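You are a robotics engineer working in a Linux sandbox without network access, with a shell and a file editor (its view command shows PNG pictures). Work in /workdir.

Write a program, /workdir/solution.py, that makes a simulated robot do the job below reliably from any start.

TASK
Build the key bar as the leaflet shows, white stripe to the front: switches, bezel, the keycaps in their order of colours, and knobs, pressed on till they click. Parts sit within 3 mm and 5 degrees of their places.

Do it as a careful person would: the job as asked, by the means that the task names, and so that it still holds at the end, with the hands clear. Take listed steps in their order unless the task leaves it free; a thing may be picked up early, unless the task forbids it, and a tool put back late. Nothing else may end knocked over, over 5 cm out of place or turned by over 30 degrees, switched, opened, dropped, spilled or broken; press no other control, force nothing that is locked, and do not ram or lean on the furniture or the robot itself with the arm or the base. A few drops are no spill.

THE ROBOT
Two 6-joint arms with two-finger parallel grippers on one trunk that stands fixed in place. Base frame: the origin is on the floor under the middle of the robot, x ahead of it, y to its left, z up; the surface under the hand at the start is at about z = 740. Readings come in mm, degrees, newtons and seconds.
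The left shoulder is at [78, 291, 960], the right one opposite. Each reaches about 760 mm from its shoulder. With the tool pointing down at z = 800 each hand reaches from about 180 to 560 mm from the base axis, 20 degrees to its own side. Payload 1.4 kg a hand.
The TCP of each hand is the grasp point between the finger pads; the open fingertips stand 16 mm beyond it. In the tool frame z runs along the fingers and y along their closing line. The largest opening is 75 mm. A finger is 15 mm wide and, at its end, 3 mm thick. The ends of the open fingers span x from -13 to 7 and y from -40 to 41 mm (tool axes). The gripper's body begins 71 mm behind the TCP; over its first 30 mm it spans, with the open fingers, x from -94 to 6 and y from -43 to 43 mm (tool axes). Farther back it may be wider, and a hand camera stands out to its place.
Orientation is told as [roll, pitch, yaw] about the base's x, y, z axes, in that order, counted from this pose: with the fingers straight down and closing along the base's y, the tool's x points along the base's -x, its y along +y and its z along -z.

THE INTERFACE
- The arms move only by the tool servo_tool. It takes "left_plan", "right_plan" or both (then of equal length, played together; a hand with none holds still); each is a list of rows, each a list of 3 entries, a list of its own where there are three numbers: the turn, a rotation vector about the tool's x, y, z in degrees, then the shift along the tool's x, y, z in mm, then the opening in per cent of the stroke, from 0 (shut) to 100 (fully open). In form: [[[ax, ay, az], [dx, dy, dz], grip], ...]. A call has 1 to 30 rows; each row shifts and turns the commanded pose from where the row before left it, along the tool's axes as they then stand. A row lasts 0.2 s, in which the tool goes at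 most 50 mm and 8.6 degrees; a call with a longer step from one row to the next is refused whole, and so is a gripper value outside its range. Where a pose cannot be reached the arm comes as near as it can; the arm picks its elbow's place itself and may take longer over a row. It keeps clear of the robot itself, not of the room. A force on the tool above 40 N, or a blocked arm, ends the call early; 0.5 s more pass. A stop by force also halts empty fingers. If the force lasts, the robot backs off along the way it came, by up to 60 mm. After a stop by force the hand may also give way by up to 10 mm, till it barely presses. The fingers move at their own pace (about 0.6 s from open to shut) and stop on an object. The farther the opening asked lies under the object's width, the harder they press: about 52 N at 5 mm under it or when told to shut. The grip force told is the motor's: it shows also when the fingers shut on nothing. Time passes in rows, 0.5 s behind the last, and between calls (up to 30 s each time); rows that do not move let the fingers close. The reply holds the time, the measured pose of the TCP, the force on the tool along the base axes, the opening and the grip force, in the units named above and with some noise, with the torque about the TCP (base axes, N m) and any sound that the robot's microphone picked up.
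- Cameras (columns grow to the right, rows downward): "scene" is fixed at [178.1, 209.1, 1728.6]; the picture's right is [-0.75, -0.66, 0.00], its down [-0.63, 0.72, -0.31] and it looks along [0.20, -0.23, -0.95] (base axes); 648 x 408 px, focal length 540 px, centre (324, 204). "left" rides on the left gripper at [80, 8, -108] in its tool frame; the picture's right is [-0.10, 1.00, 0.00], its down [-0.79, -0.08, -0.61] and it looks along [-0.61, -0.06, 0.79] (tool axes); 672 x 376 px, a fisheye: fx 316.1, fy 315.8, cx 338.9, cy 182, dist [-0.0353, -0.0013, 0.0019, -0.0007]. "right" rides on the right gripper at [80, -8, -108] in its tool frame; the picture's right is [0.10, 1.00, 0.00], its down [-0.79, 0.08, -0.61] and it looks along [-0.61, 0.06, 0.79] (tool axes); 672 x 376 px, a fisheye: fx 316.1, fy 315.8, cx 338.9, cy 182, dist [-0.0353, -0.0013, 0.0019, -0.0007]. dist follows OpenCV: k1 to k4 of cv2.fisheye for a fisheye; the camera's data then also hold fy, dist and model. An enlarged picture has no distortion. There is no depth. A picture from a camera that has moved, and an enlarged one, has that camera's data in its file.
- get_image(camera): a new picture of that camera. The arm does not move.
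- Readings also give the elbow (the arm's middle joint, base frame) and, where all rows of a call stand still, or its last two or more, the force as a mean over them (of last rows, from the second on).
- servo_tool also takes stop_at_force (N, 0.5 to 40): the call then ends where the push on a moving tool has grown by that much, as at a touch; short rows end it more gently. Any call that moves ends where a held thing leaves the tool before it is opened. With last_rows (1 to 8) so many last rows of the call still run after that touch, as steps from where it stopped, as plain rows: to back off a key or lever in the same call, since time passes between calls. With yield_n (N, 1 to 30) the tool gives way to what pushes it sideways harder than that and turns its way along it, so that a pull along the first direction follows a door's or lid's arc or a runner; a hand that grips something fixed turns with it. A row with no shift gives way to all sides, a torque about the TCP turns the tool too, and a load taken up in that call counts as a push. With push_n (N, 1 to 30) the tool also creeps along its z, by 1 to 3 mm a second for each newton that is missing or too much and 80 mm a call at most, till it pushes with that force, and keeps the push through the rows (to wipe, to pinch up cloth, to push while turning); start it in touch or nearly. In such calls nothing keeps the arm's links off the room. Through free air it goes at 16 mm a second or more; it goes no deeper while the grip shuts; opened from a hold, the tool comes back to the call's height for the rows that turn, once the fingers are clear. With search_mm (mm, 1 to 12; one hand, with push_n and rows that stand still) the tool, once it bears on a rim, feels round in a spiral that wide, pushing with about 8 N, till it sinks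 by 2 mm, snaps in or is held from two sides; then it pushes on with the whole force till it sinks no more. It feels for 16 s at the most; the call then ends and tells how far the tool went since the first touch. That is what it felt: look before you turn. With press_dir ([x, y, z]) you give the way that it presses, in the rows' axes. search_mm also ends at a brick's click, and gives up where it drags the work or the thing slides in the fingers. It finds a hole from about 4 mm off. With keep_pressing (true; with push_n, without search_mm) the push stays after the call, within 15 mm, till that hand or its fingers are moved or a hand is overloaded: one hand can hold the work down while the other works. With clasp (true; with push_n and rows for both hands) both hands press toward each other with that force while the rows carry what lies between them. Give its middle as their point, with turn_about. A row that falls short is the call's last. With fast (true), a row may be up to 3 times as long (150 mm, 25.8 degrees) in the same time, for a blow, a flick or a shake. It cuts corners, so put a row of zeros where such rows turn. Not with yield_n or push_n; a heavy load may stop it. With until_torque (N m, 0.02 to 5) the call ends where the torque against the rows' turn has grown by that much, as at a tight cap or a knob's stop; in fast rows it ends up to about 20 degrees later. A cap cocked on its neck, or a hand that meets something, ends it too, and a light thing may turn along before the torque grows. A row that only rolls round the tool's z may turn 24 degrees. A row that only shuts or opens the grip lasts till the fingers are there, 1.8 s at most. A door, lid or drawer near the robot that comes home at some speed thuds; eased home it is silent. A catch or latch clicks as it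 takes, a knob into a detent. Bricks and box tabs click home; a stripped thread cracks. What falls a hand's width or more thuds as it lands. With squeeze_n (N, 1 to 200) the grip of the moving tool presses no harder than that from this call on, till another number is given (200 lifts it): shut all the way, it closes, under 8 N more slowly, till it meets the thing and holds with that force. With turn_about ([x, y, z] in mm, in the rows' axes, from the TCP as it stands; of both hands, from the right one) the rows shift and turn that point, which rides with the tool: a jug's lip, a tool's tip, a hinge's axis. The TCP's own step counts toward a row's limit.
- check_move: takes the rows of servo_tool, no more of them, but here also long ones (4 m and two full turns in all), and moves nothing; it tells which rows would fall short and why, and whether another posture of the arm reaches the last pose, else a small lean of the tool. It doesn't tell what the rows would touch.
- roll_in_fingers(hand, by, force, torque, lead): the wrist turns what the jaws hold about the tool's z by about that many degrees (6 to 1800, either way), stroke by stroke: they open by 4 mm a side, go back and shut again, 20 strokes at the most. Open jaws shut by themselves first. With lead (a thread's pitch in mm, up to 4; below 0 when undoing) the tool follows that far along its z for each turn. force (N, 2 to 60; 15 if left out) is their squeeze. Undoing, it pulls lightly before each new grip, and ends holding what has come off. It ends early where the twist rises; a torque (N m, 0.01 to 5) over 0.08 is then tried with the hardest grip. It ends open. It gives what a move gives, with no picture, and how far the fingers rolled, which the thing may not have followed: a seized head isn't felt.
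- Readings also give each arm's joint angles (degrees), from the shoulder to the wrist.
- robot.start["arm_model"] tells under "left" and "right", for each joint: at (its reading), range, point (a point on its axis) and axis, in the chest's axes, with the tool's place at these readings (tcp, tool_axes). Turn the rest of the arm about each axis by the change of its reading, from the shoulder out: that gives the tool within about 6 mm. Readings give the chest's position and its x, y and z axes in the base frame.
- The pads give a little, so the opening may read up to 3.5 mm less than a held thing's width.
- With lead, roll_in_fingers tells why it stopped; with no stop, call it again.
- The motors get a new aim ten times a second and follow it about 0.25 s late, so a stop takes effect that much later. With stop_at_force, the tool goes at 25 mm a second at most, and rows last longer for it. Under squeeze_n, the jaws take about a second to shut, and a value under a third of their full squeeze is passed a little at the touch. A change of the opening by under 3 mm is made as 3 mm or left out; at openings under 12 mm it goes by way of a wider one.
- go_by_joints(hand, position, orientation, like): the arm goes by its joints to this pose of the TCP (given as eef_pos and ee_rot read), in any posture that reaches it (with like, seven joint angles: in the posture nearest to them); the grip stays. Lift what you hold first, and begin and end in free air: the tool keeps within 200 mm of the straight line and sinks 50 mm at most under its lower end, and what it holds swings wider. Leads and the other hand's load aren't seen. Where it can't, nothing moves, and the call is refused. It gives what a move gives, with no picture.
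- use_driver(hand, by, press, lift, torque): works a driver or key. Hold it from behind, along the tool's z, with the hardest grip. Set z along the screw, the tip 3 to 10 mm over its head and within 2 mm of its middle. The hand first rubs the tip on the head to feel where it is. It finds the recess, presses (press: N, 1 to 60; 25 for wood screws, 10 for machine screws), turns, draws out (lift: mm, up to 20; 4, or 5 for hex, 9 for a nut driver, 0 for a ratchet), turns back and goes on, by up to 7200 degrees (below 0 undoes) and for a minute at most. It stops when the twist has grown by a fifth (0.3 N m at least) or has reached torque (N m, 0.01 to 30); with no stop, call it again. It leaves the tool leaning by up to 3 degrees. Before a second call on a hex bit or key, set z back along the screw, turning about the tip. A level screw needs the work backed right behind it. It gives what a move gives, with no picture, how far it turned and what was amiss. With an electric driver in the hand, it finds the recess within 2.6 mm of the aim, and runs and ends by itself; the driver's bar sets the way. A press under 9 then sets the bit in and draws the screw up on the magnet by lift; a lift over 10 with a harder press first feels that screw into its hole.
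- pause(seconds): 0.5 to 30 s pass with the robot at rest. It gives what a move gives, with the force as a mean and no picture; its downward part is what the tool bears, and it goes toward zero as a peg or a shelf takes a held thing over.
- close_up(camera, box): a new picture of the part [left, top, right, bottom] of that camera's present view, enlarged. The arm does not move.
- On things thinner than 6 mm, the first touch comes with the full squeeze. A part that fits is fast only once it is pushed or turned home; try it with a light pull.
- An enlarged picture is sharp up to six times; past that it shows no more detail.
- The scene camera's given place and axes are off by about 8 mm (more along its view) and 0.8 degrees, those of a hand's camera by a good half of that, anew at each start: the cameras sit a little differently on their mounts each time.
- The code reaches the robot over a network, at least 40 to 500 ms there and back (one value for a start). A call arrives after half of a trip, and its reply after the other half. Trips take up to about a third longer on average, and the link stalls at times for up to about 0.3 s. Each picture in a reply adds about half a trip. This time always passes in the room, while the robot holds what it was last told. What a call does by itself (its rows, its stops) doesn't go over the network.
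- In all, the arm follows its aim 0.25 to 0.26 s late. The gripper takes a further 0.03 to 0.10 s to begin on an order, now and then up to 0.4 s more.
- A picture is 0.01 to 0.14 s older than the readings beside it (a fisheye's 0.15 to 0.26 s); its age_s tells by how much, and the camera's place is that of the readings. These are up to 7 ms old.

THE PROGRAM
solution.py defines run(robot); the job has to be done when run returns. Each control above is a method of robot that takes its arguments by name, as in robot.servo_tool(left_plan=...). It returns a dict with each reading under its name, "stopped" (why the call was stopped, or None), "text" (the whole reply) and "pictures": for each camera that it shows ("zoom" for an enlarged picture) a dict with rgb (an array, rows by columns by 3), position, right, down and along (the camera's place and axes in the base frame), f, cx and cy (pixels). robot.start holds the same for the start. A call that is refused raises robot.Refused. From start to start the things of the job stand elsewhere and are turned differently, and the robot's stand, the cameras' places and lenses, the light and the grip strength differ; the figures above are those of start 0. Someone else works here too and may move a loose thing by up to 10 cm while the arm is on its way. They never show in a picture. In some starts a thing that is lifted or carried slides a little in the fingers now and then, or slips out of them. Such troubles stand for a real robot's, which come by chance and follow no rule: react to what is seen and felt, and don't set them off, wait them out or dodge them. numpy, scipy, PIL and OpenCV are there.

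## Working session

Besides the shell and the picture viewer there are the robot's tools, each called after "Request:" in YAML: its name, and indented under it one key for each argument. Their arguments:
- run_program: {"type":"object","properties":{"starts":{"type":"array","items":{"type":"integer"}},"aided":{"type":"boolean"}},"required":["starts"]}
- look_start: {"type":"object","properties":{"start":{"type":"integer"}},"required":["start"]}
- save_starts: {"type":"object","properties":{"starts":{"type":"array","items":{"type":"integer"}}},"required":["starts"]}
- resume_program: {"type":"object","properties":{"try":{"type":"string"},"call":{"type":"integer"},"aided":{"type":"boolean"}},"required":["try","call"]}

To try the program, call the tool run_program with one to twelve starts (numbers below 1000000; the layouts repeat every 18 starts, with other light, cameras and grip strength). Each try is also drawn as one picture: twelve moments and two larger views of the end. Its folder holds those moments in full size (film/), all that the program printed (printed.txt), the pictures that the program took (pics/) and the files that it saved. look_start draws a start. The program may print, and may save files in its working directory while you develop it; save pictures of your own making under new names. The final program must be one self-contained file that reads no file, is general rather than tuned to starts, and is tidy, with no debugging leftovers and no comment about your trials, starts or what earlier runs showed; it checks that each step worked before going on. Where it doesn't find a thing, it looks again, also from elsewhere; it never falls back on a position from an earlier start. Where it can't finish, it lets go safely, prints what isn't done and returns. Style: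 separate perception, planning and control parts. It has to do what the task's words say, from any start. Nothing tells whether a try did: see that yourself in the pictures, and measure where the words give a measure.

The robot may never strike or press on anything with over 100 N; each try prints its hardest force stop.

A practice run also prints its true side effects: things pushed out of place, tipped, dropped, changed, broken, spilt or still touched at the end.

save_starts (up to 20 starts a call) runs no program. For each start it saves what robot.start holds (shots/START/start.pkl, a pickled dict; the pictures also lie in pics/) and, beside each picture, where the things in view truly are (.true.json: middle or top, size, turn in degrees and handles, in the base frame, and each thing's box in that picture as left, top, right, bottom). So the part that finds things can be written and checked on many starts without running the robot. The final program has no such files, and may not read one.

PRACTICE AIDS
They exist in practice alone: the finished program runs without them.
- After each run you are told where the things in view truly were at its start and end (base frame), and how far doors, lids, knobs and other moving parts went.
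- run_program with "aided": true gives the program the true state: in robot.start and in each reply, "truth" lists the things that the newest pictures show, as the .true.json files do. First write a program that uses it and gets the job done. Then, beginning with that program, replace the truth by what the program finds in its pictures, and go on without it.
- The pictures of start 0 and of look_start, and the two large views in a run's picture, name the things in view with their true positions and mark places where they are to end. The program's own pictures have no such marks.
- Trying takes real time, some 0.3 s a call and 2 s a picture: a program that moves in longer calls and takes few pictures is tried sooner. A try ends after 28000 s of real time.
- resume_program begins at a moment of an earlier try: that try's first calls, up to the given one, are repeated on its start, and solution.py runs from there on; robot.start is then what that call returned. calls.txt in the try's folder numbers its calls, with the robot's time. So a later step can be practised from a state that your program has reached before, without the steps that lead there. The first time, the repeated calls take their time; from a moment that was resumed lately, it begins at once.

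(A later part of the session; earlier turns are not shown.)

```bash
cd /workdir; cat src/a_geometry.py src/b_kit.py src/c_vision.py
```

```text
"""Builds the key bar: six switches, the bezel, six keycaps in their order of colours, and two knobs.

Perception finds the parts by their colour and fits their known edges to the hand cameras' pictures.
Planning chooses where the case is to lie, and for each part a hand, a grip and, if need be, a place
to set it down and take it anew. Control lands each part on its seat by sight and presses it home.
"""
from contextlib import suppress
from dataclasses import dataclass, field

import cv2
import numpy as np
from scipy.optimize import least_squares
from scipy.spatial import ConvexHull
from scipy.spatial.transform import Rotation


class Setback(Exception):
    """A step did not work; it may be tried again."""


class Bump(Setback):
    """The arm was stopped by force."""


# ======================================================================================
# Geometry (mm and degrees; a pose is a 4 x 4 matrix)
# ======================================================================================

UP = np.array([0.0, 0.0, 1.0])
POINTING_DOWN = np.diag([-1.0, 1.0, -1.0, 1.0])


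def norm(vector):
    return float(np.linalg.norm(vector))


def unit(vector):
    return np.asarray(vector, float) / max(norm(vector), 1e-12)


def wrapped(angle, period=360.0):
    return (angle + period / 2) % period - period / 2


def bearing(vector):
    return float(np.degrees(np.arctan2(vector[1], vector[0])))


def rotation(vector):
    """The rotation matrix of a rotation vector."""
    return cv2.Rodrigues(np.radians(np.asarray(vector, float)))[0]


def rotation_vector(matrix):
    return Rotation.from_matrix(matrix[..., :3, :3]).as_rotvec(degrees=True)


def from_axes(axes):
    """The rotation matrix nearest to these three axes."""
    return Rotation.from_matrix(np.array(axes, float).T).as_matrix()


def make_pose(position=(0, 0, 0), turned=(0, 0, 0)):
    """A pose from a position and a rotation vector or matrix."""
    pose = np.eye(4)
    pose[:3, :3] = turned if np.ndim(turned) == 2 else rotation(turned)
    pose[:3, 3] = position
    return pose


def shift(x=0.0, y=0.0, z=0.0):
    return make_pose((x, y, z))


def turn(x=0.0, y=0.0, z=0.0):
    return make_pose(turned=(x, y, z))


def inverse(pose):
    return make_pose(-pose[:3, :3].T @ pose[:3, 3], pose[:3, :3].T)


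def carry(pose, points):
    """Points of the pose's own frame, told in the outer frame."""
    return np.asarray(points, float) @ pose[:3, :3].T + pose[:3, 3]


def carry_each(poses, points):
    """The same for an array of poses: one row of points for each."""
    return points @ poses[:, :3, :3].transpose(0, 2, 1) + poses[:, None, :3, 3]


def own_step(first, second):
    """Shift and turn from the first pose to the second, in the first one's axes."""
    step = inverse(first) @ second
    return np.r_[step[:3, 3], rotation_vector(step)]


def outer_step(first, second):
    """Shift and turn from the first pose to the second, in the outer axes."""
    turned = second[..., :3, :3] @ np.swapaxes(first[..., :3, :3], -1, -2)
    return np.concatenate([second[..., :3, 3] - first[..., :3, 3], rotation_vector(turned)], -1)


def moved(pose, step):
    """The pose after a step in the outer axes."""
    return make_pose(pose[:3, 3] + step[:3], rotation(step[3:]) @ pose[:3, :3])


def heading(pose):
    return bearing(pose[:3, 0])


def tilt_of(pose):
    return float(np.degrees(np.arccos(np.clip(pose[2, 2], -1, 1))))


def levelled(pose):
    return make_pose(pose[:3, 3], (0, 0, heading(pose)))


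def rectangle(length, width, z, x=0.0):
    return np.array([(x + a * length / 2, b * width / 2, z) for a, b in ((-1, -1), (1, -1), (1, 1), (-1, 1))])


def circle(radius, z, x=0.0, count=20):
    angles = np.arange(count) * 2 * np.pi / count
    return np.c_[x + radius * np.cos(angles), radius * np.sin(angles), np.full(count, z)]


def rounded_square(width, radius, z):
    angles = np.radians([quarter + angle for quarter in (0, 90, 180, 270) for angle in (0.01, 30, 60, 89.99)])
    arcs = np.c_[np.cos(angles), np.sin(angles)]
    return np.c_[np.sign(arcs) * (width / 2 - radius) + radius * arcs, np.full(len(arcs), z)]


def lattice(*lines):
    """All points whose coordinates come from these lists."""
    return np.stack(np.meshgrid(*lines, indexing="ij"), -1).reshape(-1, len(lines)).astype(float)
# ======================================================================================
# The kit: the parts' shapes, grips and seats, and the gripper's shape
# ======================================================================================

TABLE, HOLDER = 740.0, 752.6
BAR_LENGTH, BAR_WIDTH, CASE_HEIGHT = 204.0, 48.0, 20.0
SOCKETS = (np.arange(6) - 2.5) * 19.05
SHAFTS = (-80.0, 80.0)
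STRIPE_TO_FRONT = -90.0
ANY_CHANGE = (0, 0, 0)
CAP_CUES = dict(red=(0.1, -1, -0.4), orange=(0, -0.7, -0.7), yellow=(-0.1, 0, -1),
                green=(0.1, 1, -0.3), blue=(0.1, -0.2, 1), white=(-0.35, 0.3, 1))


class Shape:
    """Edges to look for, each with a cue (the change of Lab colour from inside to outside),
    and convex solids that hide what lies behind them."""

    def __init__(self):
        self.lines, self.outlined, self.solids = [], [], []

    def add_line(self, points, cue, closed=True, facing=None):
        """A line of fixed edges; with facing, it shows only from that side."""
        points = np.asarray(points, float)
        starts, ends = (points, np.roll(points, -1, 0)) if closed else (points[:-1], points[1:])
        self.lines.append((starts, ends, unit(cue), facing))
        return self

    def add_body(self, vertices, cue=None, solid=True):
        """A convex body; with a cue, its outline against the background is looked for."""
        vertices = np.vstack(vertices)
        if cue is not None:
            self.outlined.append((vertices, unit(cue)))
        if solid:
            self.solids.append((vertices, np.unique(ConvexHull(vertices).equations.round(3), axis=0)))
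        return self

    def add_shape(self, other, pose):
        axes = pose[:3, :3]
        self.lines += [(carry(pose, starts), carry(pose, ends), cue, None if facing is None else axes @ facing)
                       for starts, ends, cue, facing in other.lines]
        self.outlined += [(carry(pose, vertices), cue) for vertices, cue in other.outlined]
        self.solids += [(carry(pose, vertices), planes @ inverse(pose)) for vertices, planes in other.solids]
        return self

    @property
    def corners(self):
        return np.vstack([vertices for vertices, _ in self.solids])

    @property
    def middle(self):
        return (self.corners.min(0) + self.corners.max(0)) / 2

    def edges_seen_from(self, eye):
        edges = [(starts, ends, cue) for starts, ends, cue, facing in self.lines
                 if facing is None or (eye - starts[0]) @ facing > 0]
        for vertices, cue in self.outlined:
            along = unit(vertices.mean(0) - eye)
            right = unit(np.cross(along, np.eye(3)[np.argmin(np.abs(along))]))
            local = (vertices - eye) @ np.array([right, np.cross(along, right), along]).T
            flat = (1000 * local[:, :2] / np.maximum(local[:, 2:], 1.0)).astype(np.float32)
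            outline = vertices[cv2.convexHull(flat, clockwise=True, returnPoints=False)[:, 0]]
            edges.append((outline, np.roll(outline, -1, 0), cue))
        return (np.vstack([starts for starts, _, _ in edges]), np.vstack([ends for _, ends, _ in edges]),
                np.vstack([np.tile(cue, (len(starts), 1)) for starts, _, cue in edges]))


def case_shape():
    """Origin: the middle of the top; the stripe is on the side at -y."""
    shape = Shape().add_line(rectangle(BAR_LENGTH, BAR_WIDTH, 0), (0, 0, 1))
    shape.add_body([rectangle(BAR_LENGTH, BAR_WIDTH, z) for z in (-CASE_HEIGHT, 0)])
    for x in SOCKETS:
        shape.add_line(rectangle(14.33, 14.33, 0, x), (0.7, 0.6, -0.4))
    for x in SHAFTS:
        shape.add_body([circle(2.96, 0, x), circle(2.96, 16.2, x), circle(2.16, 17, x)], ANY_CHANGE)
    return shape


def bezel_shape():
    """Origin: the middle of the underside."""
    faces = (0, 5.3)
    shape = Shape().add_body([rectangle(BAR_LENGTH, BAR_WIDTH, z) for z in faces], (0.3, -1, -0.2), solid=False)
    shape.add_line(rectangle(117.2, 20.5, 5.3), ANY_CHANGE)
    for x in SHAFTS:
        shape.add_line(circle(3.4, 6, x), (0.8, 0.3, 0.4))
    for side in (-1, 1):
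        shape.add_body([rectangle(43.4, BAR_WIDTH, z, side * 80.3) for z in faces])
        shape.add_body([rectangle(BAR_LENGTH, 13.75, z) + (0, side * 17.125, 0) for z in faces])
    return shape


def switch_shape(sunk):
    """Origin: under the middle of the flange. Sunk in a tray or socket, its base does not show."""
    housing = ((14.55, 0.86, 1.7), (14.55, 0.86, 5.8), (14.15, 0.66, 6.28), (13.15, 0.26, 6.48))
    base = ((12.6, 0.8, -4.6), (13.8, 0.8, -3.6), (13.8, 0.8, 0.3))
    shape = Shape().add_body([rounded_square(*level) for level in housing], (-0.7, 0.4, 0.5) if sunk else ANY_CHANGE)
    shape.add_body([rectangle(15.55, 15.55, z) for z in (0.3, 1.7)], (1, 0, 0))
    shape.add_line(rectangle(6.45, 6.45, 6.58), (0.7, -0.5, -0.5), facing=UP)
    shape.add_body([rectangle(*arm, z) for arm in ((4, 1.2), (1.2, 4)) for z in (6.48, 10)])
    return shape if sunk else shape.add_body([rounded_square(*level) for level in base], (1, 0, 0))


def cap_shape(cue):
    """Origin: the middle of the underside."""
    levels = ((18.12, 1.48, 0), (17.92, 1.48, 5.14), (17.15, 1.44, 9.25), (15.7, 1.41, 12.34), (14.16, 1.0, 13.21))
    return Shape().add_body([rounded_square(*level) for level in levels], cue)


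def knob_shape():
    """Origin: the middle of the underside."""
    shape = Shape().add_body([circle(10.93, z, count=40) for z in (0, 15.9)], (1, 0, 0.3))
    return shape.add_line(circle(10.4, 16.4, count=40), (-1, 0, 0), facing=UP)


def gripper_shape(width):
    """In the tool's frame, with the fingers that far apart."""
    outline = [(-36.1, 0, -20), (-4, 0, 16), (7, 0, 16), (7, 2.4, 16.25), (7, 3, 15), (7, 7.65, -11), (7, 15.6, -30)]
    waist = [(7, 0, -11), (7, 7.65, -11), (-28, 0, -11), (-28, 7.65, -11)]
    tip = [(-4, 0, 16), (7, 0, 16), (7, 3, 16), (-4, 3, 16)]
    root = [(7, 0, -56), (7, 27, -56), (-85, 0, -45), (-85, 27, -56)]
    shape = Shape().add_body([rectangle(105, 150, z, -45) for z in (-56, -140)])
    for side in (-1, 1):
        edge, lower, upper = ((np.array(points) + (0, width / 2, 0)) * (1, side, 1)
                              for points in (outline, tip + waist, waist + root))
        shape.add_line(edge[::-side], (1, 0, 0), closed=False).add_body([lower]).add_body([upper])
    return shape


def gripper_points(width):
    """Points on those parts of the fingers, the body and the camera that could touch something first."""
    depths = np.array([16, 12, 8, 3, -3, -11, -20, -30])
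    backs, thicknesses = -4 - (16 - depths) * 0.89, np.interp(-depths, (-16, 11, 30), (3, 7.65, 15.6))
    finger = np.vstack([lattice(np.linspace(back, 7, 3), (width / 2, width / 2 + thickness), [depth])
                        for depth, back, thickness in zip(depths, backs, thicknesses)])
    body = lattice((-94, -75, -55), np.linspace(-45, 45, 7), [-65])
    camera = lattice((75, 88, 101), (-22, -8, 8, 22), (-104, -132))
    return np.vstack([finger, finger * (1, -1, 1), body, camera])


@dataclass
class Hold:
    """A pair of faces to grip: where along x, at which turns about z, how wide, and between which heights.
    A final hold also serves to put the part in its place."""
    x: float
    turns: tuple
    width: float
    heights: tuple
    final: bool = True


@dataclass(eq=False)
class Kind:
    """A kind of part.

    It looks the same after each period of a turn about z, and can also lie tipped by the given angles.
    Over its seat it comes to rest at `perch` if it misses, is safely in at `entry`, and waits to be
    pressed home at `proud`.
    """
    name: str
    shape: Shape
    period: float
    holds: list
    tipped: tuple = ()
    perch: float = 0.0
    entry: float = 0.0
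    proud: float = 0.0
    sunk: Shape = None

    @property
    def long(self):
        return self.period == 180

    def shape_on(self, support):
        return self.sunk if self.sunk and support > TABLE + 1 else self.shape


QUARTERS = (0, 90, 180, 270)
CASE = Kind("case", case_shape(), 180,
            [Hold(x, (0, 180), BAR_WIDTH, (-14, 0), x == 0) for x in (0, -25, 25)]
            + [Hold(x, (90, 270), 6, (3, 16), False) for x in SHAFTS])
BEZEL = Kind("bezel", bezel_shape(), 180,
             [Hold(0, (0, 180), BAR_WIDTH, (1.5, 6))] + [Hold(x, (90, 270), 43.4, (0.8, 6), False) for x in (-80.3, 80.3)],
             perch=17, entry=14)
SWITCH = Kind("switch", switch_shape(False), 90, [Hold(0, QUARTERS, 14.55, (2.8, 6.5))], (78, 97, 143),
              perch=5, entry=1.3, proud=1.3, sunk=switch_shape(True))
KNOB = Kind("knob", knob_shape(), 15, [Hold(0, tuple(range(0, 360, 15)), 21.8, (5, 15))], (90, 180),
            perch=10.3, entry=7, proud=1.5)
CAPS = {colour: Kind(f"{colour} keycap", cap_shape(cue), 90, [Hold(0, QUARTERS, 18, (2.5, 8))], (95, 180),
                     perch=3.9, entry=1.3, proud=1.3) for colour, cue in CAP_CUES.items()}


@dataclass(eq=False)
class Seat:
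    """The place of one part, in the case's frame."""
    kind: Kind
    pose: np.ndarray


# The leaflet's steps; with the stripe to the front, the keycaps run from left to right.
SEATS = ([Seat(SWITCH, shift(x)) for x in SOCKETS] + [Seat(BEZEL, shift())]
         + [Seat(cap, shift(x, 0, 6.6)) for cap, x in zip(CAPS.values(), SOCKETS)]
         + [Seat(KNOB, shift(x, 0, 6.7)) for x in SHAFTS])


def bar_shape(seats):
    """The case with parts on these seats."""
    shape = Shape().add_shape(CASE.shape, shift())
    for seat in seats:
        shape.add_shape(seat.kind.sunk or seat.kind.shape, seat.pose)
    return shape
# ======================================================================================
# Perception: pictures, and fitting a shape's edges to them
# ======================================================================================

class Picture:
    """One picture with its camera; `pose` is the camera's place in the base frame."""

    def __init__(self, data, pose=None):
        self.rgb = data["rgb"]
        self.focal = np.array([data["f"], data.get("fy", data["f"])], float)
        self.centre = np.array([data["cx"], data["cy"]], float)
        self.distortion = data.get("dist")
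        axes = from_axes([data["right"], data["down"], data["along"]])
        self.pose = make_pose(data["position"], axes) if pose is None else pose
        self.size = np.array(self.rgb.shape[1::-1])
        self._colours = {}

    @property
    def eye(self):
        return self.pose[:3, 3]

    def colours(self, blur=0.6):
        """The picture in Lab, smoothed and brought to a standard brightness."""
        blur = round(2 ** (round(2 * np.log2(max(blur, 0.6))) / 2), 2)
        if blur not in self._colours:
            gain = np.clip(190 / np.percentile(self.rgb[::4, ::4].max(2), 85), 0.9, 1.8)
            scaled = np.minimum(self.rgb * np.float32(gain / 255), 1)
            self._colours[blur] = cv2.GaussianBlur(cv2.cvtColor(scaled, cv2.COLOR_RGB2Lab), (0, 0), blur)
        return self._colours[blur]

    def _bend(self, angle):
        k = self.distortion
        return angle * (1 + k[0] * angle ** 2 + k[1] * angle ** 4 + k[2] * angle ** 6 + k[3] * angle ** 8)

    def project(self, points):
        local = (np.asarray(points, float) - self.eye) @ self.pose[:3, :3]
        if self.distortion is None:
            return local[..., :2] / np.maximum(local[..., 2:], 1.0) * self.focal + self.centre
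        radius = np.maximum(np.hypot(local[..., 0], local[..., 1]), 1e-9)
        bent = self._bend(np.minimum(np.arctan2(radius, local[..., 2]), 1.6))
        return local[..., :2] * (bent / radius)[..., None] * self.focal + self.centre

    def scale_at(self, point):
        """Pixels per millimetre at that point."""
        offset = np.asarray(point) - self.eye
        depth = offset @ self.pose[:3, 2] if self.distortion is None else norm(offset)
        return self.focal[0] / max(depth, 30.0)

    def contains(self, pixels, margin=3):
        inside = ((pixels > margin) & (pixels < self.size - margin)).all(-1)
        if self.distortion is not None:
            inside &= np.linalg.norm(pixels - self.centre, axis=-1) < 315 - margin
        return inside


def sample(image, pixels):
    """Bilinear values at a two-dimensional array of pixel positions."""
    grid = (pixels - 0.5).astype(np.float32)
    return cv2.remap(image, grid[..., 0], grid[..., 1], cv2.INTER_LINEAR, borderMode=cv2.BORDER_REPLICATE)


def hidden_by(planes, eye, points, margin):
    """Which points a convex solid, grown by the margin, hides from the eye."""
    start = planes[:, :3] @ eye + planes[:, 3] - margin
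    rate = (points - eye) @ planes[:, :3].T
    cross = -start / np.where(np.abs(rate) < 1e-9, 1e-9, rate)
    enter = np.where(rate < 0, cross, -np.inf).max(1)
    leave = np.where(rate >= 0, cross, np.inf).min(1)
    return (enter < leave) & (enter < 1) & (leave > 0)


def unhidden(picture, points, blockers):
    """Which points (base frame) none of the blockers, pairs of shape and pose, hides."""
    free = np.ones(len(points), bool)
    for shape, pose in blockers:
        back = inverse(pose)
        eye, local = carry(back, picture.eye), carry(back, points)
        for _, planes in shape.solids:
            free &= ~hidden_by(planes, eye, local, 0.4)
    return free


@dataclass
class EdgePoints:
    points: np.ndarray
    tangents: np.ndarray
    cues: np.ndarray

    def __len__(self):
        return len(self.points)

    def in_picture(self, picture, pose):
        """Pixel positions and outward normals."""
        pixels = picture.project(carry(pose, self.points))
        along = picture.project(carry(pose, self.points + 0.01 * self.tangents)) - pixels
        along /= np.linalg.norm(along, axis=1, keepdims=True) + 1e-12
        return pixels, np.c_[-along[:, 1], along[:, 0]]


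def visible_edges(picture, shape, pose, blockers=(), most=700):
    """Evenly spaced points on those edges of the shape that the picture should show."""
    eye = carry(inverse(pose), picture.eye)
    starts, ends, cues = shape.edges_seen_from(eye)
    first, last = picture.project(carry(pose, starts)), picture.project(carry(pose, ends))
    marks = np.r_[0, np.cumsum(np.minimum(np.linalg.norm(last - first, axis=1), 900))]
    spacing = max(1.5, marks[-1] / most)
    spots = np.arange(spacing / 2, marks[-1], spacing)
    index = np.searchsorted(marks, spots) - 1
    spans = (ends - starts)[index]
    points = starts[index] + spans * ((spots - marks[index]) / np.diff(marks)[index])[:, None]
    placed = carry(pose, points)
    keep = picture.contains(picture.project(placed)) & unhidden(picture, placed, blockers)
    for _, planes in shape.solids:
        keep &= ~hidden_by(planes, eye, points, -0.25)
    tangents = spans / np.linalg.norm(spans, axis=1, keepdims=True)
    return EdgePoints(points[keep], tangents[keep], cues[index][keep])


def response(change, cues):
    """How strongly a change of colour agrees with the cue; a cue of zero takes any change."""
    return np.where(cues.any(-1), (change * cues).sum(-1), 0.7 * np.linalg.norm(change, axis=-1))


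def find_edges(picture, pixels, normals, cues, reach):
    """The offset along each normal to the best edge within reach (pixels), and its strength."""
    step = max(0.5, reach / 10)
    image = picture.colours(step)
    offsets = np.arange(-np.ceil(reach / step) - 3, np.ceil(reach / step) + 4) * step
    line = pixels[:, None] + offsets[None, :, None] * normals[:, None]
    aside = np.c_[normals[:, 1], -normals[:, 0]][:, None] * 2 * step
    profile = (sample(image, line - aside) + sample(image, line) + sample(image, line + aside)) / 3
    strength = response(profile[:, 4:] - profile[:, :-4], cues[:, None])
    before, here, after = strength[:, :-2], strength[:, 1:-1], strength[:, 2:]
    offsets = offsets[3:-3]
    merit = np.sqrt(np.maximum(here, 0)) * np.exp(-0.5 * (offsets / reach) ** 2)
    merit *= (here >= before) & (here >= after)
    best = (np.arange(len(pixels)), merit.argmax(1))
    curve = np.minimum(before[best] - 2 * here[best] + after[best], -1e-6)
    fine = np.clip(0.5 * (before[best] - after[best]) / curve, -0.5, 0.5)
    return offsets[best[1]] + fine * step, np.where(merit[best] > 0, here[best], 0)


@dataclass
class Fit:
    """A fitted pose, the share of the expected edges that were found, their length in mm,
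    and the information matrix of a step in the base axes."""
    pose: np.ndarray
    support: float = 0.0
    length: float = 0.0
    information: np.ndarray = None

    @property
    def merit(self):
        """The length found, less a share of the length missed."""
        return self.length * (1.3 - 0.3 / max(self.support, 0.01))


def prior_of(shifts, turns, axes=np.eye(3)):
    """The information matrix of a guess that may be this far off along and about the axes."""
    both = np.kron(np.eye(2), axes[:3, :3])
    return both @ np.diag(1 / np.r_[shifts, turns] ** 2) @ both.T


WEAKEST_EDGE = 1.5


def fit_shape(picture, shape, guess, prior, blockers=(), reach=2.0, start=None):
    """Moves the shape till its edges lie on the picture's, which are first sought within reach (mm)."""
    pose = guess if start is None else start
    scale = picture.scale_at(pose[:3, 3])
    ranges = [max(reach * scale, 3.0)]
    while ranges[-1] > 3.0:
        ranges.append(max(ranges[-1] * 0.6, 3.0))
    for pixels_off in ranges + [3.0]:
        edges = visible_edges(picture, shape, pose, blockers)
        if len(edges) < 12:
            return Fit(pose)
        pixels, normals = edges.in_picture(picture, pose)
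        offsets, strength = find_edges(picture, pixels, normals, edges.cues, pixels_off)
        found = pixels + offsets[:, None] * normals
        trust = np.clip(strength / WEAKEST_EDGE - 1, 0, 1) * 12 / len(edges) / (pixels_off / 10) ** 2
        for width in (0.6, 0.4, 0.25, 0.2):
            points = carry(pose, edges.points)
            errors = ((picture.project(points + 0.01 * np.eye(4, 3)[:, None]) - found) * normals).sum(2)
            error, gradient = errors[3], (errors[:3] - errors[3]).T / 0.01
            slopes = np.c_[gradient, np.radians(np.cross(points - pose[:3, 3], gradient))].T
            weighted = slopes * (trust / (1 + (error / (width * pixels_off)) ** 2))
            information = weighted @ slopes.T + prior
            pose = moved(pose, -np.linalg.solve(information, weighted @ error + prior @ outer_step(guess, pose)))
    agrees = (np.abs(error) < max(1.0, 0.2 * scale)) & (strength > WEAKEST_EDGE)
    gaps = np.linalg.norm(np.diff(edges.points, axis=0), axis=1)
    return Fit(pose, float(agrees.mean()), float(agrees.sum() * np.median(gaps)), information)


def promising_starts(picture, shape, guesses, blockers, radius, count):
    """The best few pairs of a guess and a level shift of it, and the step between the shifts tried."""
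    scale = picture.scale_at(guesses[0][:3, 3])
    step = max(radius / 7, 1.5 / scale)
    line = np.arange(-np.round(radius / step), np.round(radius / step) + 1) * step
    shifts = lattice(line, line, [0])
    image = picture.colours(0.5 * step * scale)
    ranked = []
    for guess in guesses:
        edges = visible_edges(picture, shape, guess, blockers, most=220)
        if len(edges) < 8:
            continue
        across = edges.in_picture(picture, guess)[1] * max(0.7 * step * scale, 1.0)
        pixels = picture.project(carry(guess, edges.points)[None] + shifts[:, None])
        change = sample(image, pixels + across) - sample(image, pixels - across)
        scores = (np.tanh(response(change, edges.cues[None]) / 8) * picture.contains(pixels)).mean(1)
        ranked += [(scores[i], guess, shift(*shifts[i]) @ guess) for i in np.argsort(-scores)[:25]]
    chosen = []
    for _, guess, start in sorted(ranked, key=lambda entry: -entry[0]):
        steps = [outer_step(start, other) for _, other in chosen]
        if all(norm(apart[:3]) > 2.5 * step or norm(apart[3:]) > 16 for apart in steps):
            chosen.append((guess, start))
        if len(chosen) == count:
            break
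    return chosen, step


def search_shape(picture, shape, guesses, prior, blockers=(), radius=8.0, count=3):
    """Fits the shape from the most promising poses round the guesses and keeps the best fit."""
    starts, step = promising_starts(picture, shape, guesses, blockers, radius, count)
    fits = [fit_shape(picture, shape, guess, prior, blockers, max(1.0, 1.5 * step), start) for guess, start in starts]
    return max(fits, key=lambda fit: fit.merit, default=Fit(guesses[0]))


def swivelled(pose, angles):
    """The pose turned about the vertical by each of the angles."""
    return [moved(pose, np.array([0, 0, 0, 0, 0, angle])) for angle in angles]
```

```bash
cd /workdir; cat src/d_topview.py src/e_things.py
```

```text
# ======================================================================================
# Perception: telling things by their colour in a view from above
# ======================================================================================

CELL = 1.5
GRID = np.dstack(np.meshgrid(np.arange(170, 880, CELL), np.arange(-640, 640, CELL), [TABLE + 6], indexing="ij"))

# Each hue as log(red / green) and log(blue / green), counted from the mat's own.
HUES = dict(mat=(0, 0), red=(0.9, 0.07), orange=(0.47, -0.6), yellow=(0.08, -0.9), green=(-0.66, -0.37),
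            blue=(-0.45, 0.66), brown=(0.3, -0.1), pink=(0.3, 0.25), grey=(-0.08, 0.14),
            mint=(-0.45, 0.02), teal=(-0.7, 0.25))


def tints(rgb):
    """log(red / green), log(blue / green) and log brightness."""
    logs = np.log(rgb.astype(np.float32) + 8)
    return np.stack([logs[..., 0] - logs[..., 1], logs[..., 2] - logs[..., 1], logs.mean(-1)], -1)


def mat_tint(values):
    """The usual tint among those values that could be the tan mat's."""
    tan = (np.abs(values[:, 0] - 0.1) < 0.13) & (np.abs(values[:, 1] + 0.2) < 0.14) & (values[:, 2] > 4.3)
    return np.median(values[tan] if tan.sum() > 50 else values, axis=0)


def distances_to(mask):
    return np.minimum(cv2.distanceTransform((~mask).astype(np.uint8), cv2.DIST_L2, 5), 1000) * CELL


def grown(mask, distance):
    return distances_to(mask) <= distance


def smoothed(mask, gaps, specks):
    """The mask with its narrow gaps filled and its thin specks taken away."""
    return grown(~grown(~grown(mask, gaps / 2), gaps / 2 + specks / 2), specks / 2)


def cells_of(points):
    """The grid's row and column for each point."""
    index = np.round((np.asarray(points)[..., :2] - GRID[0, 0, :2]) / CELL).astype(int)
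    return tuple(np.moveaxis(np.clip(index, 0, np.array(GRID.shape[:2]) - 1), -1, 0))


def footprint(*groups):
    """The cells under the convex outline of each group of points."""
    mask = np.zeros(GRID.shape[:2], np.uint8)
    for points in groups:
        cv2.fillConvexPoly(mask, cv2.convexHull(np.stack(cells_of(points)[::-1], -1).astype(np.int32)), 1)
    return mask > 0


def regions(mask, smallest, largest=np.inf):
    """The mask's connected parts of such an area, each as a mask."""
    _, labels, boxes, _ = cv2.connectedComponentsWithStats(mask.astype(np.uint8))
    areas = boxes[1:, 4] * CELL ** 2
    return [labels == 1 + index for index in np.flatnonzero((areas > smallest) & (areas < largest))]


def outward_of(mask):
    """The cells that lie beside the mask's or farther from the robot's midline."""
    mask = cv2.dilate(mask.astype(np.uint8), np.ones((121, 9), np.uint8)) > 0
    right, left = np.split(mask, [cells_of((0, 0))[1]], axis=1)
    return np.hstack([np.maximum.accumulate(right[:, ::-1], 1)[:, ::-1], np.maximum.accumulate(left, 1)])


@dataclass
class Patch:
    """A patch of colour: the rectangle round it, the height of what it lies on, and what it could be."""
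    pose: np.ndarray
    size: np.ndarray
    support: float
    kinds: list


class TopView:
    """A picture laid flat on the table, with a mask for each hue."""

    def __init__(self, picture, blockers):
        pixels = picture.project(GRID)
        coarse = GRID[::4, ::4]
        free = unhidden(picture, coarse.reshape(-1, 3), blockers).reshape(coarse.shape[:2])
        hidden = np.kron(~free, np.ones((4, 4), bool))[:GRID.shape[0], :GRID.shape[1]]
        self.slant = np.linalg.norm(GRID - picture.eye, axis=2) / (picture.eye[2] - TABLE)
        self.seen = picture.contains(pixels) & (self.slant < 2.1) & ~grown(hidden, 12)
        values = tints(sample(picture.rgb, pixels))
        self.tints = values - mat_tint(values[self.seen])
        nearest = np.argmin([np.hypot(*(self.tints[..., :2] - hue).transpose(2, 0, 1)) for hue in HUES.values()], 0)
        self.masks = {name: (nearest == index) & self.seen for index, name in enumerate(HUES)}
        brightness = self.tints[..., 2]
        self.masks["dark"] = self.mask("grey", "mat") & (brightness < -0.9)
        self.masks["white"] = self.masks["grey"] & (brightness > -0.12)
        self.masks["mat"] &= ~self.masks["dark"]
        self.masks["grey"] &= ~self.mask("dark", "white")
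        self.foreign = outward_of(smoothed(smoothed(self.mask("mint", "teal"), 0, 16), 90, 40))
        paper = smoothed(smoothed(self.masks["white"], 6, 18), 80, 50)
        self.paper = footprint(*(GRID[part] for part in regions(paper, 0)))

    def mask(self, *names):
        return np.any([self.masks[name] for name in names], axis=0)

    def patches(self, mask, smallest, largest, kinds):
        """The mask's patches of such an area, but none on the leaflet or on a neighbouring mat."""
        elsewhere, found = self.foreign | grown(self.paper, 15) | (np.abs(GRID[..., 0] - 520) > 290), []
        for inside in regions(mask, smallest, largest):
            centre, size, angle = cv2.minAreaRect(GRID[inside][:, :2].astype(np.float32))
            pose = make_pose((*centre, TABLE + 6), (0, 0, angle + (90 if size[1] > size[0] else 0)))
            pink = max(self.masks["pink"][cells_of(carry(pose, circle(radius, 0)))].mean() for radius in (8, 16))
            if elsewhere[inside].mean() < 0.3:
                found.append(Patch(pose, np.sort(size)[::-1], HOLDER if pink > 0.35 else TABLE, kinds))
        return found

    def candidates(self, covered, thorough):
        """Patches that could be parts; `covered` tells whether the bezel lies on the case."""
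        hues = {CASE: ["brown", "grey", "dark", *CAPS]} if covered else {CASE: ["grey"], BEZEL: ["brown"]}
        found, pale = [], self.mask("white", "dark") | self.masks["grey"] & grown(self.masks["white"], 6)
        for kind, names in hues.items():
            solid = smoothed(smoothed(self.mask(*names), 3, 5), 26, 28)
            found += [patch for patch in self.patches(solid, 6000, 26000, [kind])
                      if 185 < patch.size[0] < 290 and patch.size[1] < 130]
            pale &= ~grown(solid, 3)
        for colour in set(CAPS) - {"white"}:
            found += self.patches(smoothed(self.masks[colour], 3, 7), 120, 1200, [CAPS[colour]])
        near_white = grown(smoothed(self.masks["white"], 0, 3), 14) & (self.slant < 1.55)
        return found + [patch for patch in self.patches(smoothed(pale, 8, 8), 110, 1500, [SWITCH, KNOB, CAPS["white"]])
                        if patch.size[0] < 60 and (thorough or near_white[cells_of(patch.pose[:3, 3])])]

    def front_edge(self):
        """How clearly the table's bright front edge shows, and how far ahead it lies for each column."""
        light = cv2.GaussianBlur(self.tints[..., 2], (0, 0), 1.0)
        drop = np.where(self.seen & np.roll(self.seen, 5, 0), np.clip(light - np.roll(light, 5, 0), -0.1, 0.2), 0)
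        columns = np.flatnonzero(np.abs(GRID[0, :, 1]) < 400)[::3]
        rows = np.flatnonzero((GRID[:, 0, 0] > 200) & (GRID[:, 0, 0] < 460))
        slopes = np.tan(np.radians(np.arange(-6, 6.1, 0.5)))
        lifts = np.round(slopes[:, None] * GRID[0, columns, 1] / CELL).astype(int)
        scores = drop[np.maximum(rows[None, :, None] + lifts[:, None], 0), columns].mean(2)
        slope, row = np.unravel_index(scores.argmax(), scores.shape)
        return float(scores.max()), GRID[rows[row], 0, 0] + slopes[slope] * GRID[0, :, 1]
# ======================================================================================
# Perception: recognising things, and measuring them from near
# ======================================================================================

@dataclass(eq=False)
class Thing:
    """A part that lies loose, or the case with what has been fitted to it."""
    kind: Kind
    shape: Shape
    pose: np.ndarray
    support: float

    @property
    def upright(self):
        return tilt_of(self.pose) < 25

    @property
    def middle(self):
        return carry(self.pose, self.shape.middle)

    @property
    def corners(self):
        return carry(self.pose, self.shape.corners)

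    @property
    def frame(self):
        """A level frame with the thing's own y: at its origin or, if it is tipped, under its middle."""
        position = self.pose[:3, 3] if self.upright else (*self.middle[:2], self.corners[:, 2].min())
        return make_pose(position, (0, 0, bearing(self.pose[:3, 1]) - 90))

    def resting_pose(self, eye):
        """The pose in which it looks the same from the eye and rests on its support."""
        return settled(self.shape, levelled(self.pose) if self.upright else self.pose, eye, self.support)

    @property
    def holds(self):
        return self.kind.holds if self.upright else [Hold(0, (0, 180), self.kind.holds[0].width, (2.5, 13), False)]


def settled(shape, pose, eye, support):
    """The pose slid along the line of sight till the shape rests at the support's height."""
    ray = carry(pose, shape.middle) - eye
    gap = carry(pose, shape.corners)[:, 2].min() - support
    return shift(*(-ray * gap / ray[2])) @ pose


def convincing(fit, kind):
    return fit.support > 0.55 and fit.length > (200 if kind.long else 25)


def try_as(picture, patch, thing, tips, blockers):
    """Fits the thing to the patch, tipped by any of these angles."""
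    shape, kind = thing.shape, thing.kind
    yaws = (-5, 0, 5) if kind.long else range(0, 360 if any(tips) else kind.period, 15)
    guesses = [settled(shape, patch.pose @ turn(z=yaw) @ turn(y=tip) @ shift(*-shape.middle), picture.eye, thing.support)
               for tip in tips for yaw in yaws]
    prior = prior_of((20, 20, 8), (8, 8, 10) if any(tips) else (3, 3, 10))
    fit = search_shape(picture, shape, guesses, prior, blockers, 21 if kind.long else 9, 4 if any(tips) else 3)
    return fit_shape(picture, shape, fit.pose, prior, blockers, 1.0) if fit.support > 0.4 else fit


def recognise(picture, patch, shape_of_bar, blockers):
    """The thing that explains the patch best, with its fit; upright things are tried first."""
    thing, best = None, Fit(patch.pose)
    for kind, tips in [(kind, [0]) for kind in patch.kinds] + [(kind, kind.tipped) for kind in patch.kinds if kind.tipped]:
        if best.support > (0.7 if any(tips) and tilt_of(best.pose) < 7 else 0.85):
            break
        support = TABLE if kind is CASE else patch.support
        shape = shape_of_bar if kind is CASE else kind.shape if any(tips) else kind.shape_on(support)
        trial = Thing(kind, shape, patch.pose, support)
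        fit = try_as(picture, patch, trial, tips, blockers)
        if convincing(fit, kind) and fit.merit > best.merit:
            thing, best, trial.pose = trial, fit, fit.pose
    log("   seen", patch.pose[:2, 3], patch.support, patch.kinds[0].name, "->", thing and thing.kind.name, round(best.support, 2), round(best.length), round(tilt_of(best.pose)))  #DEV
    shot("seen", picture, [(thing.shape, best.pose)] if thing else [(Shape().add_line(rectangle(*patch.size, 0), UP), patch.pose)], blockers, best.support < 0.7, patch=patch)  #DEV
    return thing and (thing, best)


def stripe_evidence(picture, case, blockers):
    """Up to 1 if the stripe is where this pose of the case has it, down to -1 if it is on the other side."""
    eye = carry(inverse(case), picture.eye)
    side = np.sign(eye[1])
    points = carry(case, lattice((-10.2, -3.5), [side * BAR_WIDTH / 2], np.arange(-45, 46, 3))[:, ::-1])
    pixels = picture.project(points)
    shown = (picture.contains(pixels) & unhidden(picture, points, blockers)).reshape(2, -1).all(0)
    if abs(eye[1]) - BAR_WIDTH / 2 < 0.3 * norm(eye) or shown.mean() < 0.5:
        return 0.0
    stripe, above = sample(picture.colours(), pixels.reshape(2, -1, 2))[:, shown, 0]
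    log("   stripe", side, round((abs(eye[1]) - 24) / norm(eye), 2), np.median(stripe), np.median(above))  #DEV
    return float(-side * np.clip(np.median(stripe - above) / 8 - 1, -1, 1))


def find_again(picture, thing, blockers, radius):
    """Fits a thing that should lie within that radius of where it was last seen."""
    turns = (0,) if radius < 5 else (-3, 0, 3) if thing.kind.long else (-10, 0, 10)
    lean = 0.7 if thing.upright else 4
    for height in (1.2, 6):
        prior = prior_of((radius, radius, height), (lean, lean, 1 + radius / 2))
        fit = search_shape(picture, thing.shape, swivelled(thing.pose, turns), prior, blockers, radius)
        if convincing(fit, thing.kind):
            break
    return fit


def find_in_hand(picture, shape, tool, held, blockers):
    """Fits a held part; tells also whether it has slid away from where it was held."""
    steady = fit_shape(picture, shape, tool @ held, prior_of((0.25, 0.25, 0.25), (0.7, 0.7, 1.5), tool), blockers, 1.0)
    if steady.support > 0.8:
        return steady, False
    guesses = [tool @ shift(z=slide) @ held for slide in range(-4, 9, 2)]
    slid = search_shape(picture, shape, guesses, prior_of((1, 0.3, 1.5), (0.7, 3, 1.5), tool), blockers, 2.5, 5)
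    return (slid, True) if slid.merit > 1.3 * steady.merit + 3 else (steady, False)


# ======================================================================================
# Perception: the scene as a whole
# ======================================================================================

@dataclass(eq=False)
class Sighting:
    """A thing as one view shows it; `seen` is its pose in the tool's frame."""
    thing: Thing
    fit: Fit
    seen: np.ndarray
    stripe: float


@dataclass(eq=False)
class View:
    """A hand camera's whole picture with the things recognised in it."""
    hand: "Hand"
    read_joints: np.ndarray
    picture: Picture
    gripper: Shape
    sightings: list = field(default_factory=list)

    def top_view(self):
        """Places the picture and its things by the hand's present calibration."""
        tool = self.hand.arm.forward(self.read_joints + self.hand.offsets)
        self.picture.pose = tool @ self.hand.mount
        for sighting in self.sightings:
            sighting.thing.pose = tool @ sighting.seen
        return TopView(self.picture, [(self.gripper, tool)])


class Scene:
    """The case (`bar`), the loose parts, the heights of all else, and the mat's free ground."""

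    def __init__(self, views):
        tops = [view.top_view() for view in views]
        seen, mat, pink, paper, foreign = np.any(
            [(top.seen, top.masks["mat"], top.masks["pink"], top.paper, top.foreign) for top in tops], 0)
        holders = footprint(*(GRID[part] for part in regions(smoothed(smoothed(pink & ~mat, 0, 6), 34, 20), 1000)))
        ranked = sorted(((sighting, view.picture) for view in views for sighting in view.sightings),
                        key=lambda pair: -pair[0].fit.support ** 3 * pair[1].scale_at(pair[0].thing.middle))
        for sighting, picture in ranked:
            self.put_down(sighting.thing, picture.eye, holders)
        self.bar, self.loose = self.turned_by_stripe([s for s, _ in ranked if s.thing.kind is CASE]), []
        for sighting, picture in ranked:
            if self.is_new(sighting.thing, picture) and not (foreign | paper)[cells_of(sighting.thing.middle)]:
                self.loose.append(sighting.thing)
        holders |= footprint(*(thing.corners for thing in self.loose if thing.kind is BEZEL and thing.support == HOLDER))
        explained = grown(footprint(*(thing.corners for thing in self.things)) | holders, 20)
        unknown = smoothed(seen & ~mat & ~explained, 0, 10)
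        self.fixtures = np.select([paper, unknown, holders],
                                  [TABLE + 15 + 2 * distances_to(~paper), TABLE + 18, HOLDER - 0.6], TABLE).astype(np.float32)
        self.ground = smoothed(seen, 30, 0) & ~grown(foreign, 10) & (GRID[..., 0] > self.front_edge(tops) + 5)

    @staticmethod
    def put_down(thing, eye, holders):
        """Moves a sighted thing along the line of sight onto the table or the holder that it lies on."""
        if not thing.kind.long:
            on_table = settled(thing.kind.shape, thing.pose, eye, TABLE)
            thing.support = HOLDER if holders[cells_of(carry(on_table, thing.kind.shape.middle))] else TABLE
            thing.shape = thing.kind.shape_on(thing.support) if thing.upright else thing.kind.shape
        thing.pose = thing.resting_pose(eye)

    @staticmethod
    def turned_by_stripe(sightings):
        """The best sighting of the case, turned as the stripe tells; None if that is in doubt."""
        if not sightings:
            return None
        bar = sightings[0].thing
        evidence = sum(sighting.stripe * np.sign(sighting.thing.pose[:3, 0] @ bar.pose[:3, 0]) for sighting in sightings)
        bar.pose = bar.pose @ turn(z=180 * (evidence < 0))
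        return bar if abs(evidence) > 0.7 else None

    def is_new(self, thing, picture):
        """Whether this is a loose part that has not been listed yet."""
        listed = any(norm(other.middle[:2] - thing.middle[:2]) < 15 or other.kind is thing.kind not in (SWITCH, KNOB)
                     for other in self.loose)
        on_bar = self.bar and not unhidden(picture, thing.middle[None], [(self.bar.shape, self.bar.pose)])[0]
        return not (thing.kind is CASE or listed or on_bar)

    @property
    def things(self):
        return self.loose + ([self.bar] if self.bar else [])

    def front_edge(self, tops):
        """Where the table begins; if that does not show clearly, at the nearest of the things."""
        clearness, edge = max((top.front_edge() for top in tops), key=lambda found: found[0])
        corners = np.vstack([thing.corners for thing in self.things] + [GRID[-1, 0]])
        log("   edge", round(clearness, 2), np.mean(edge))  #DEV
        if clearness < 0.05 or (corners[:, 0] < edge[cells_of(corners)[1]] - 10).any():
            return corners[:, 0].min()
        return edge

    def heights(self, without=(), margin=0.0):
        """The height at each cell, with everything grown by the margin and these things left out."""
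        heights = self.fixtures.copy()
        for thing in set(self.things) - set(without):
            for vertices, _ in thing.shape.solids:
                corners = carry(thing.pose, vertices)
                heights = np.maximum(heights, footprint(corners) * np.float32(corners[:, 2].max()))
        return cv2.dilate(heights, cv2.getStructuringElement(cv2.MORPH_ELLIPSE, (2 * round(margin / CELL) + 1,) * 2))

    def room_on_mat(self, without=(), edge_bonus=20.0):
        """How far each cell is from the nearest obstacle; the mat's edge may be that much nearer."""
        room = np.minimum(distances_to(self.heights(without) > TABLE + 1), distances_to(~self.ground) + edge_bonus)
        return room * self.ground
```

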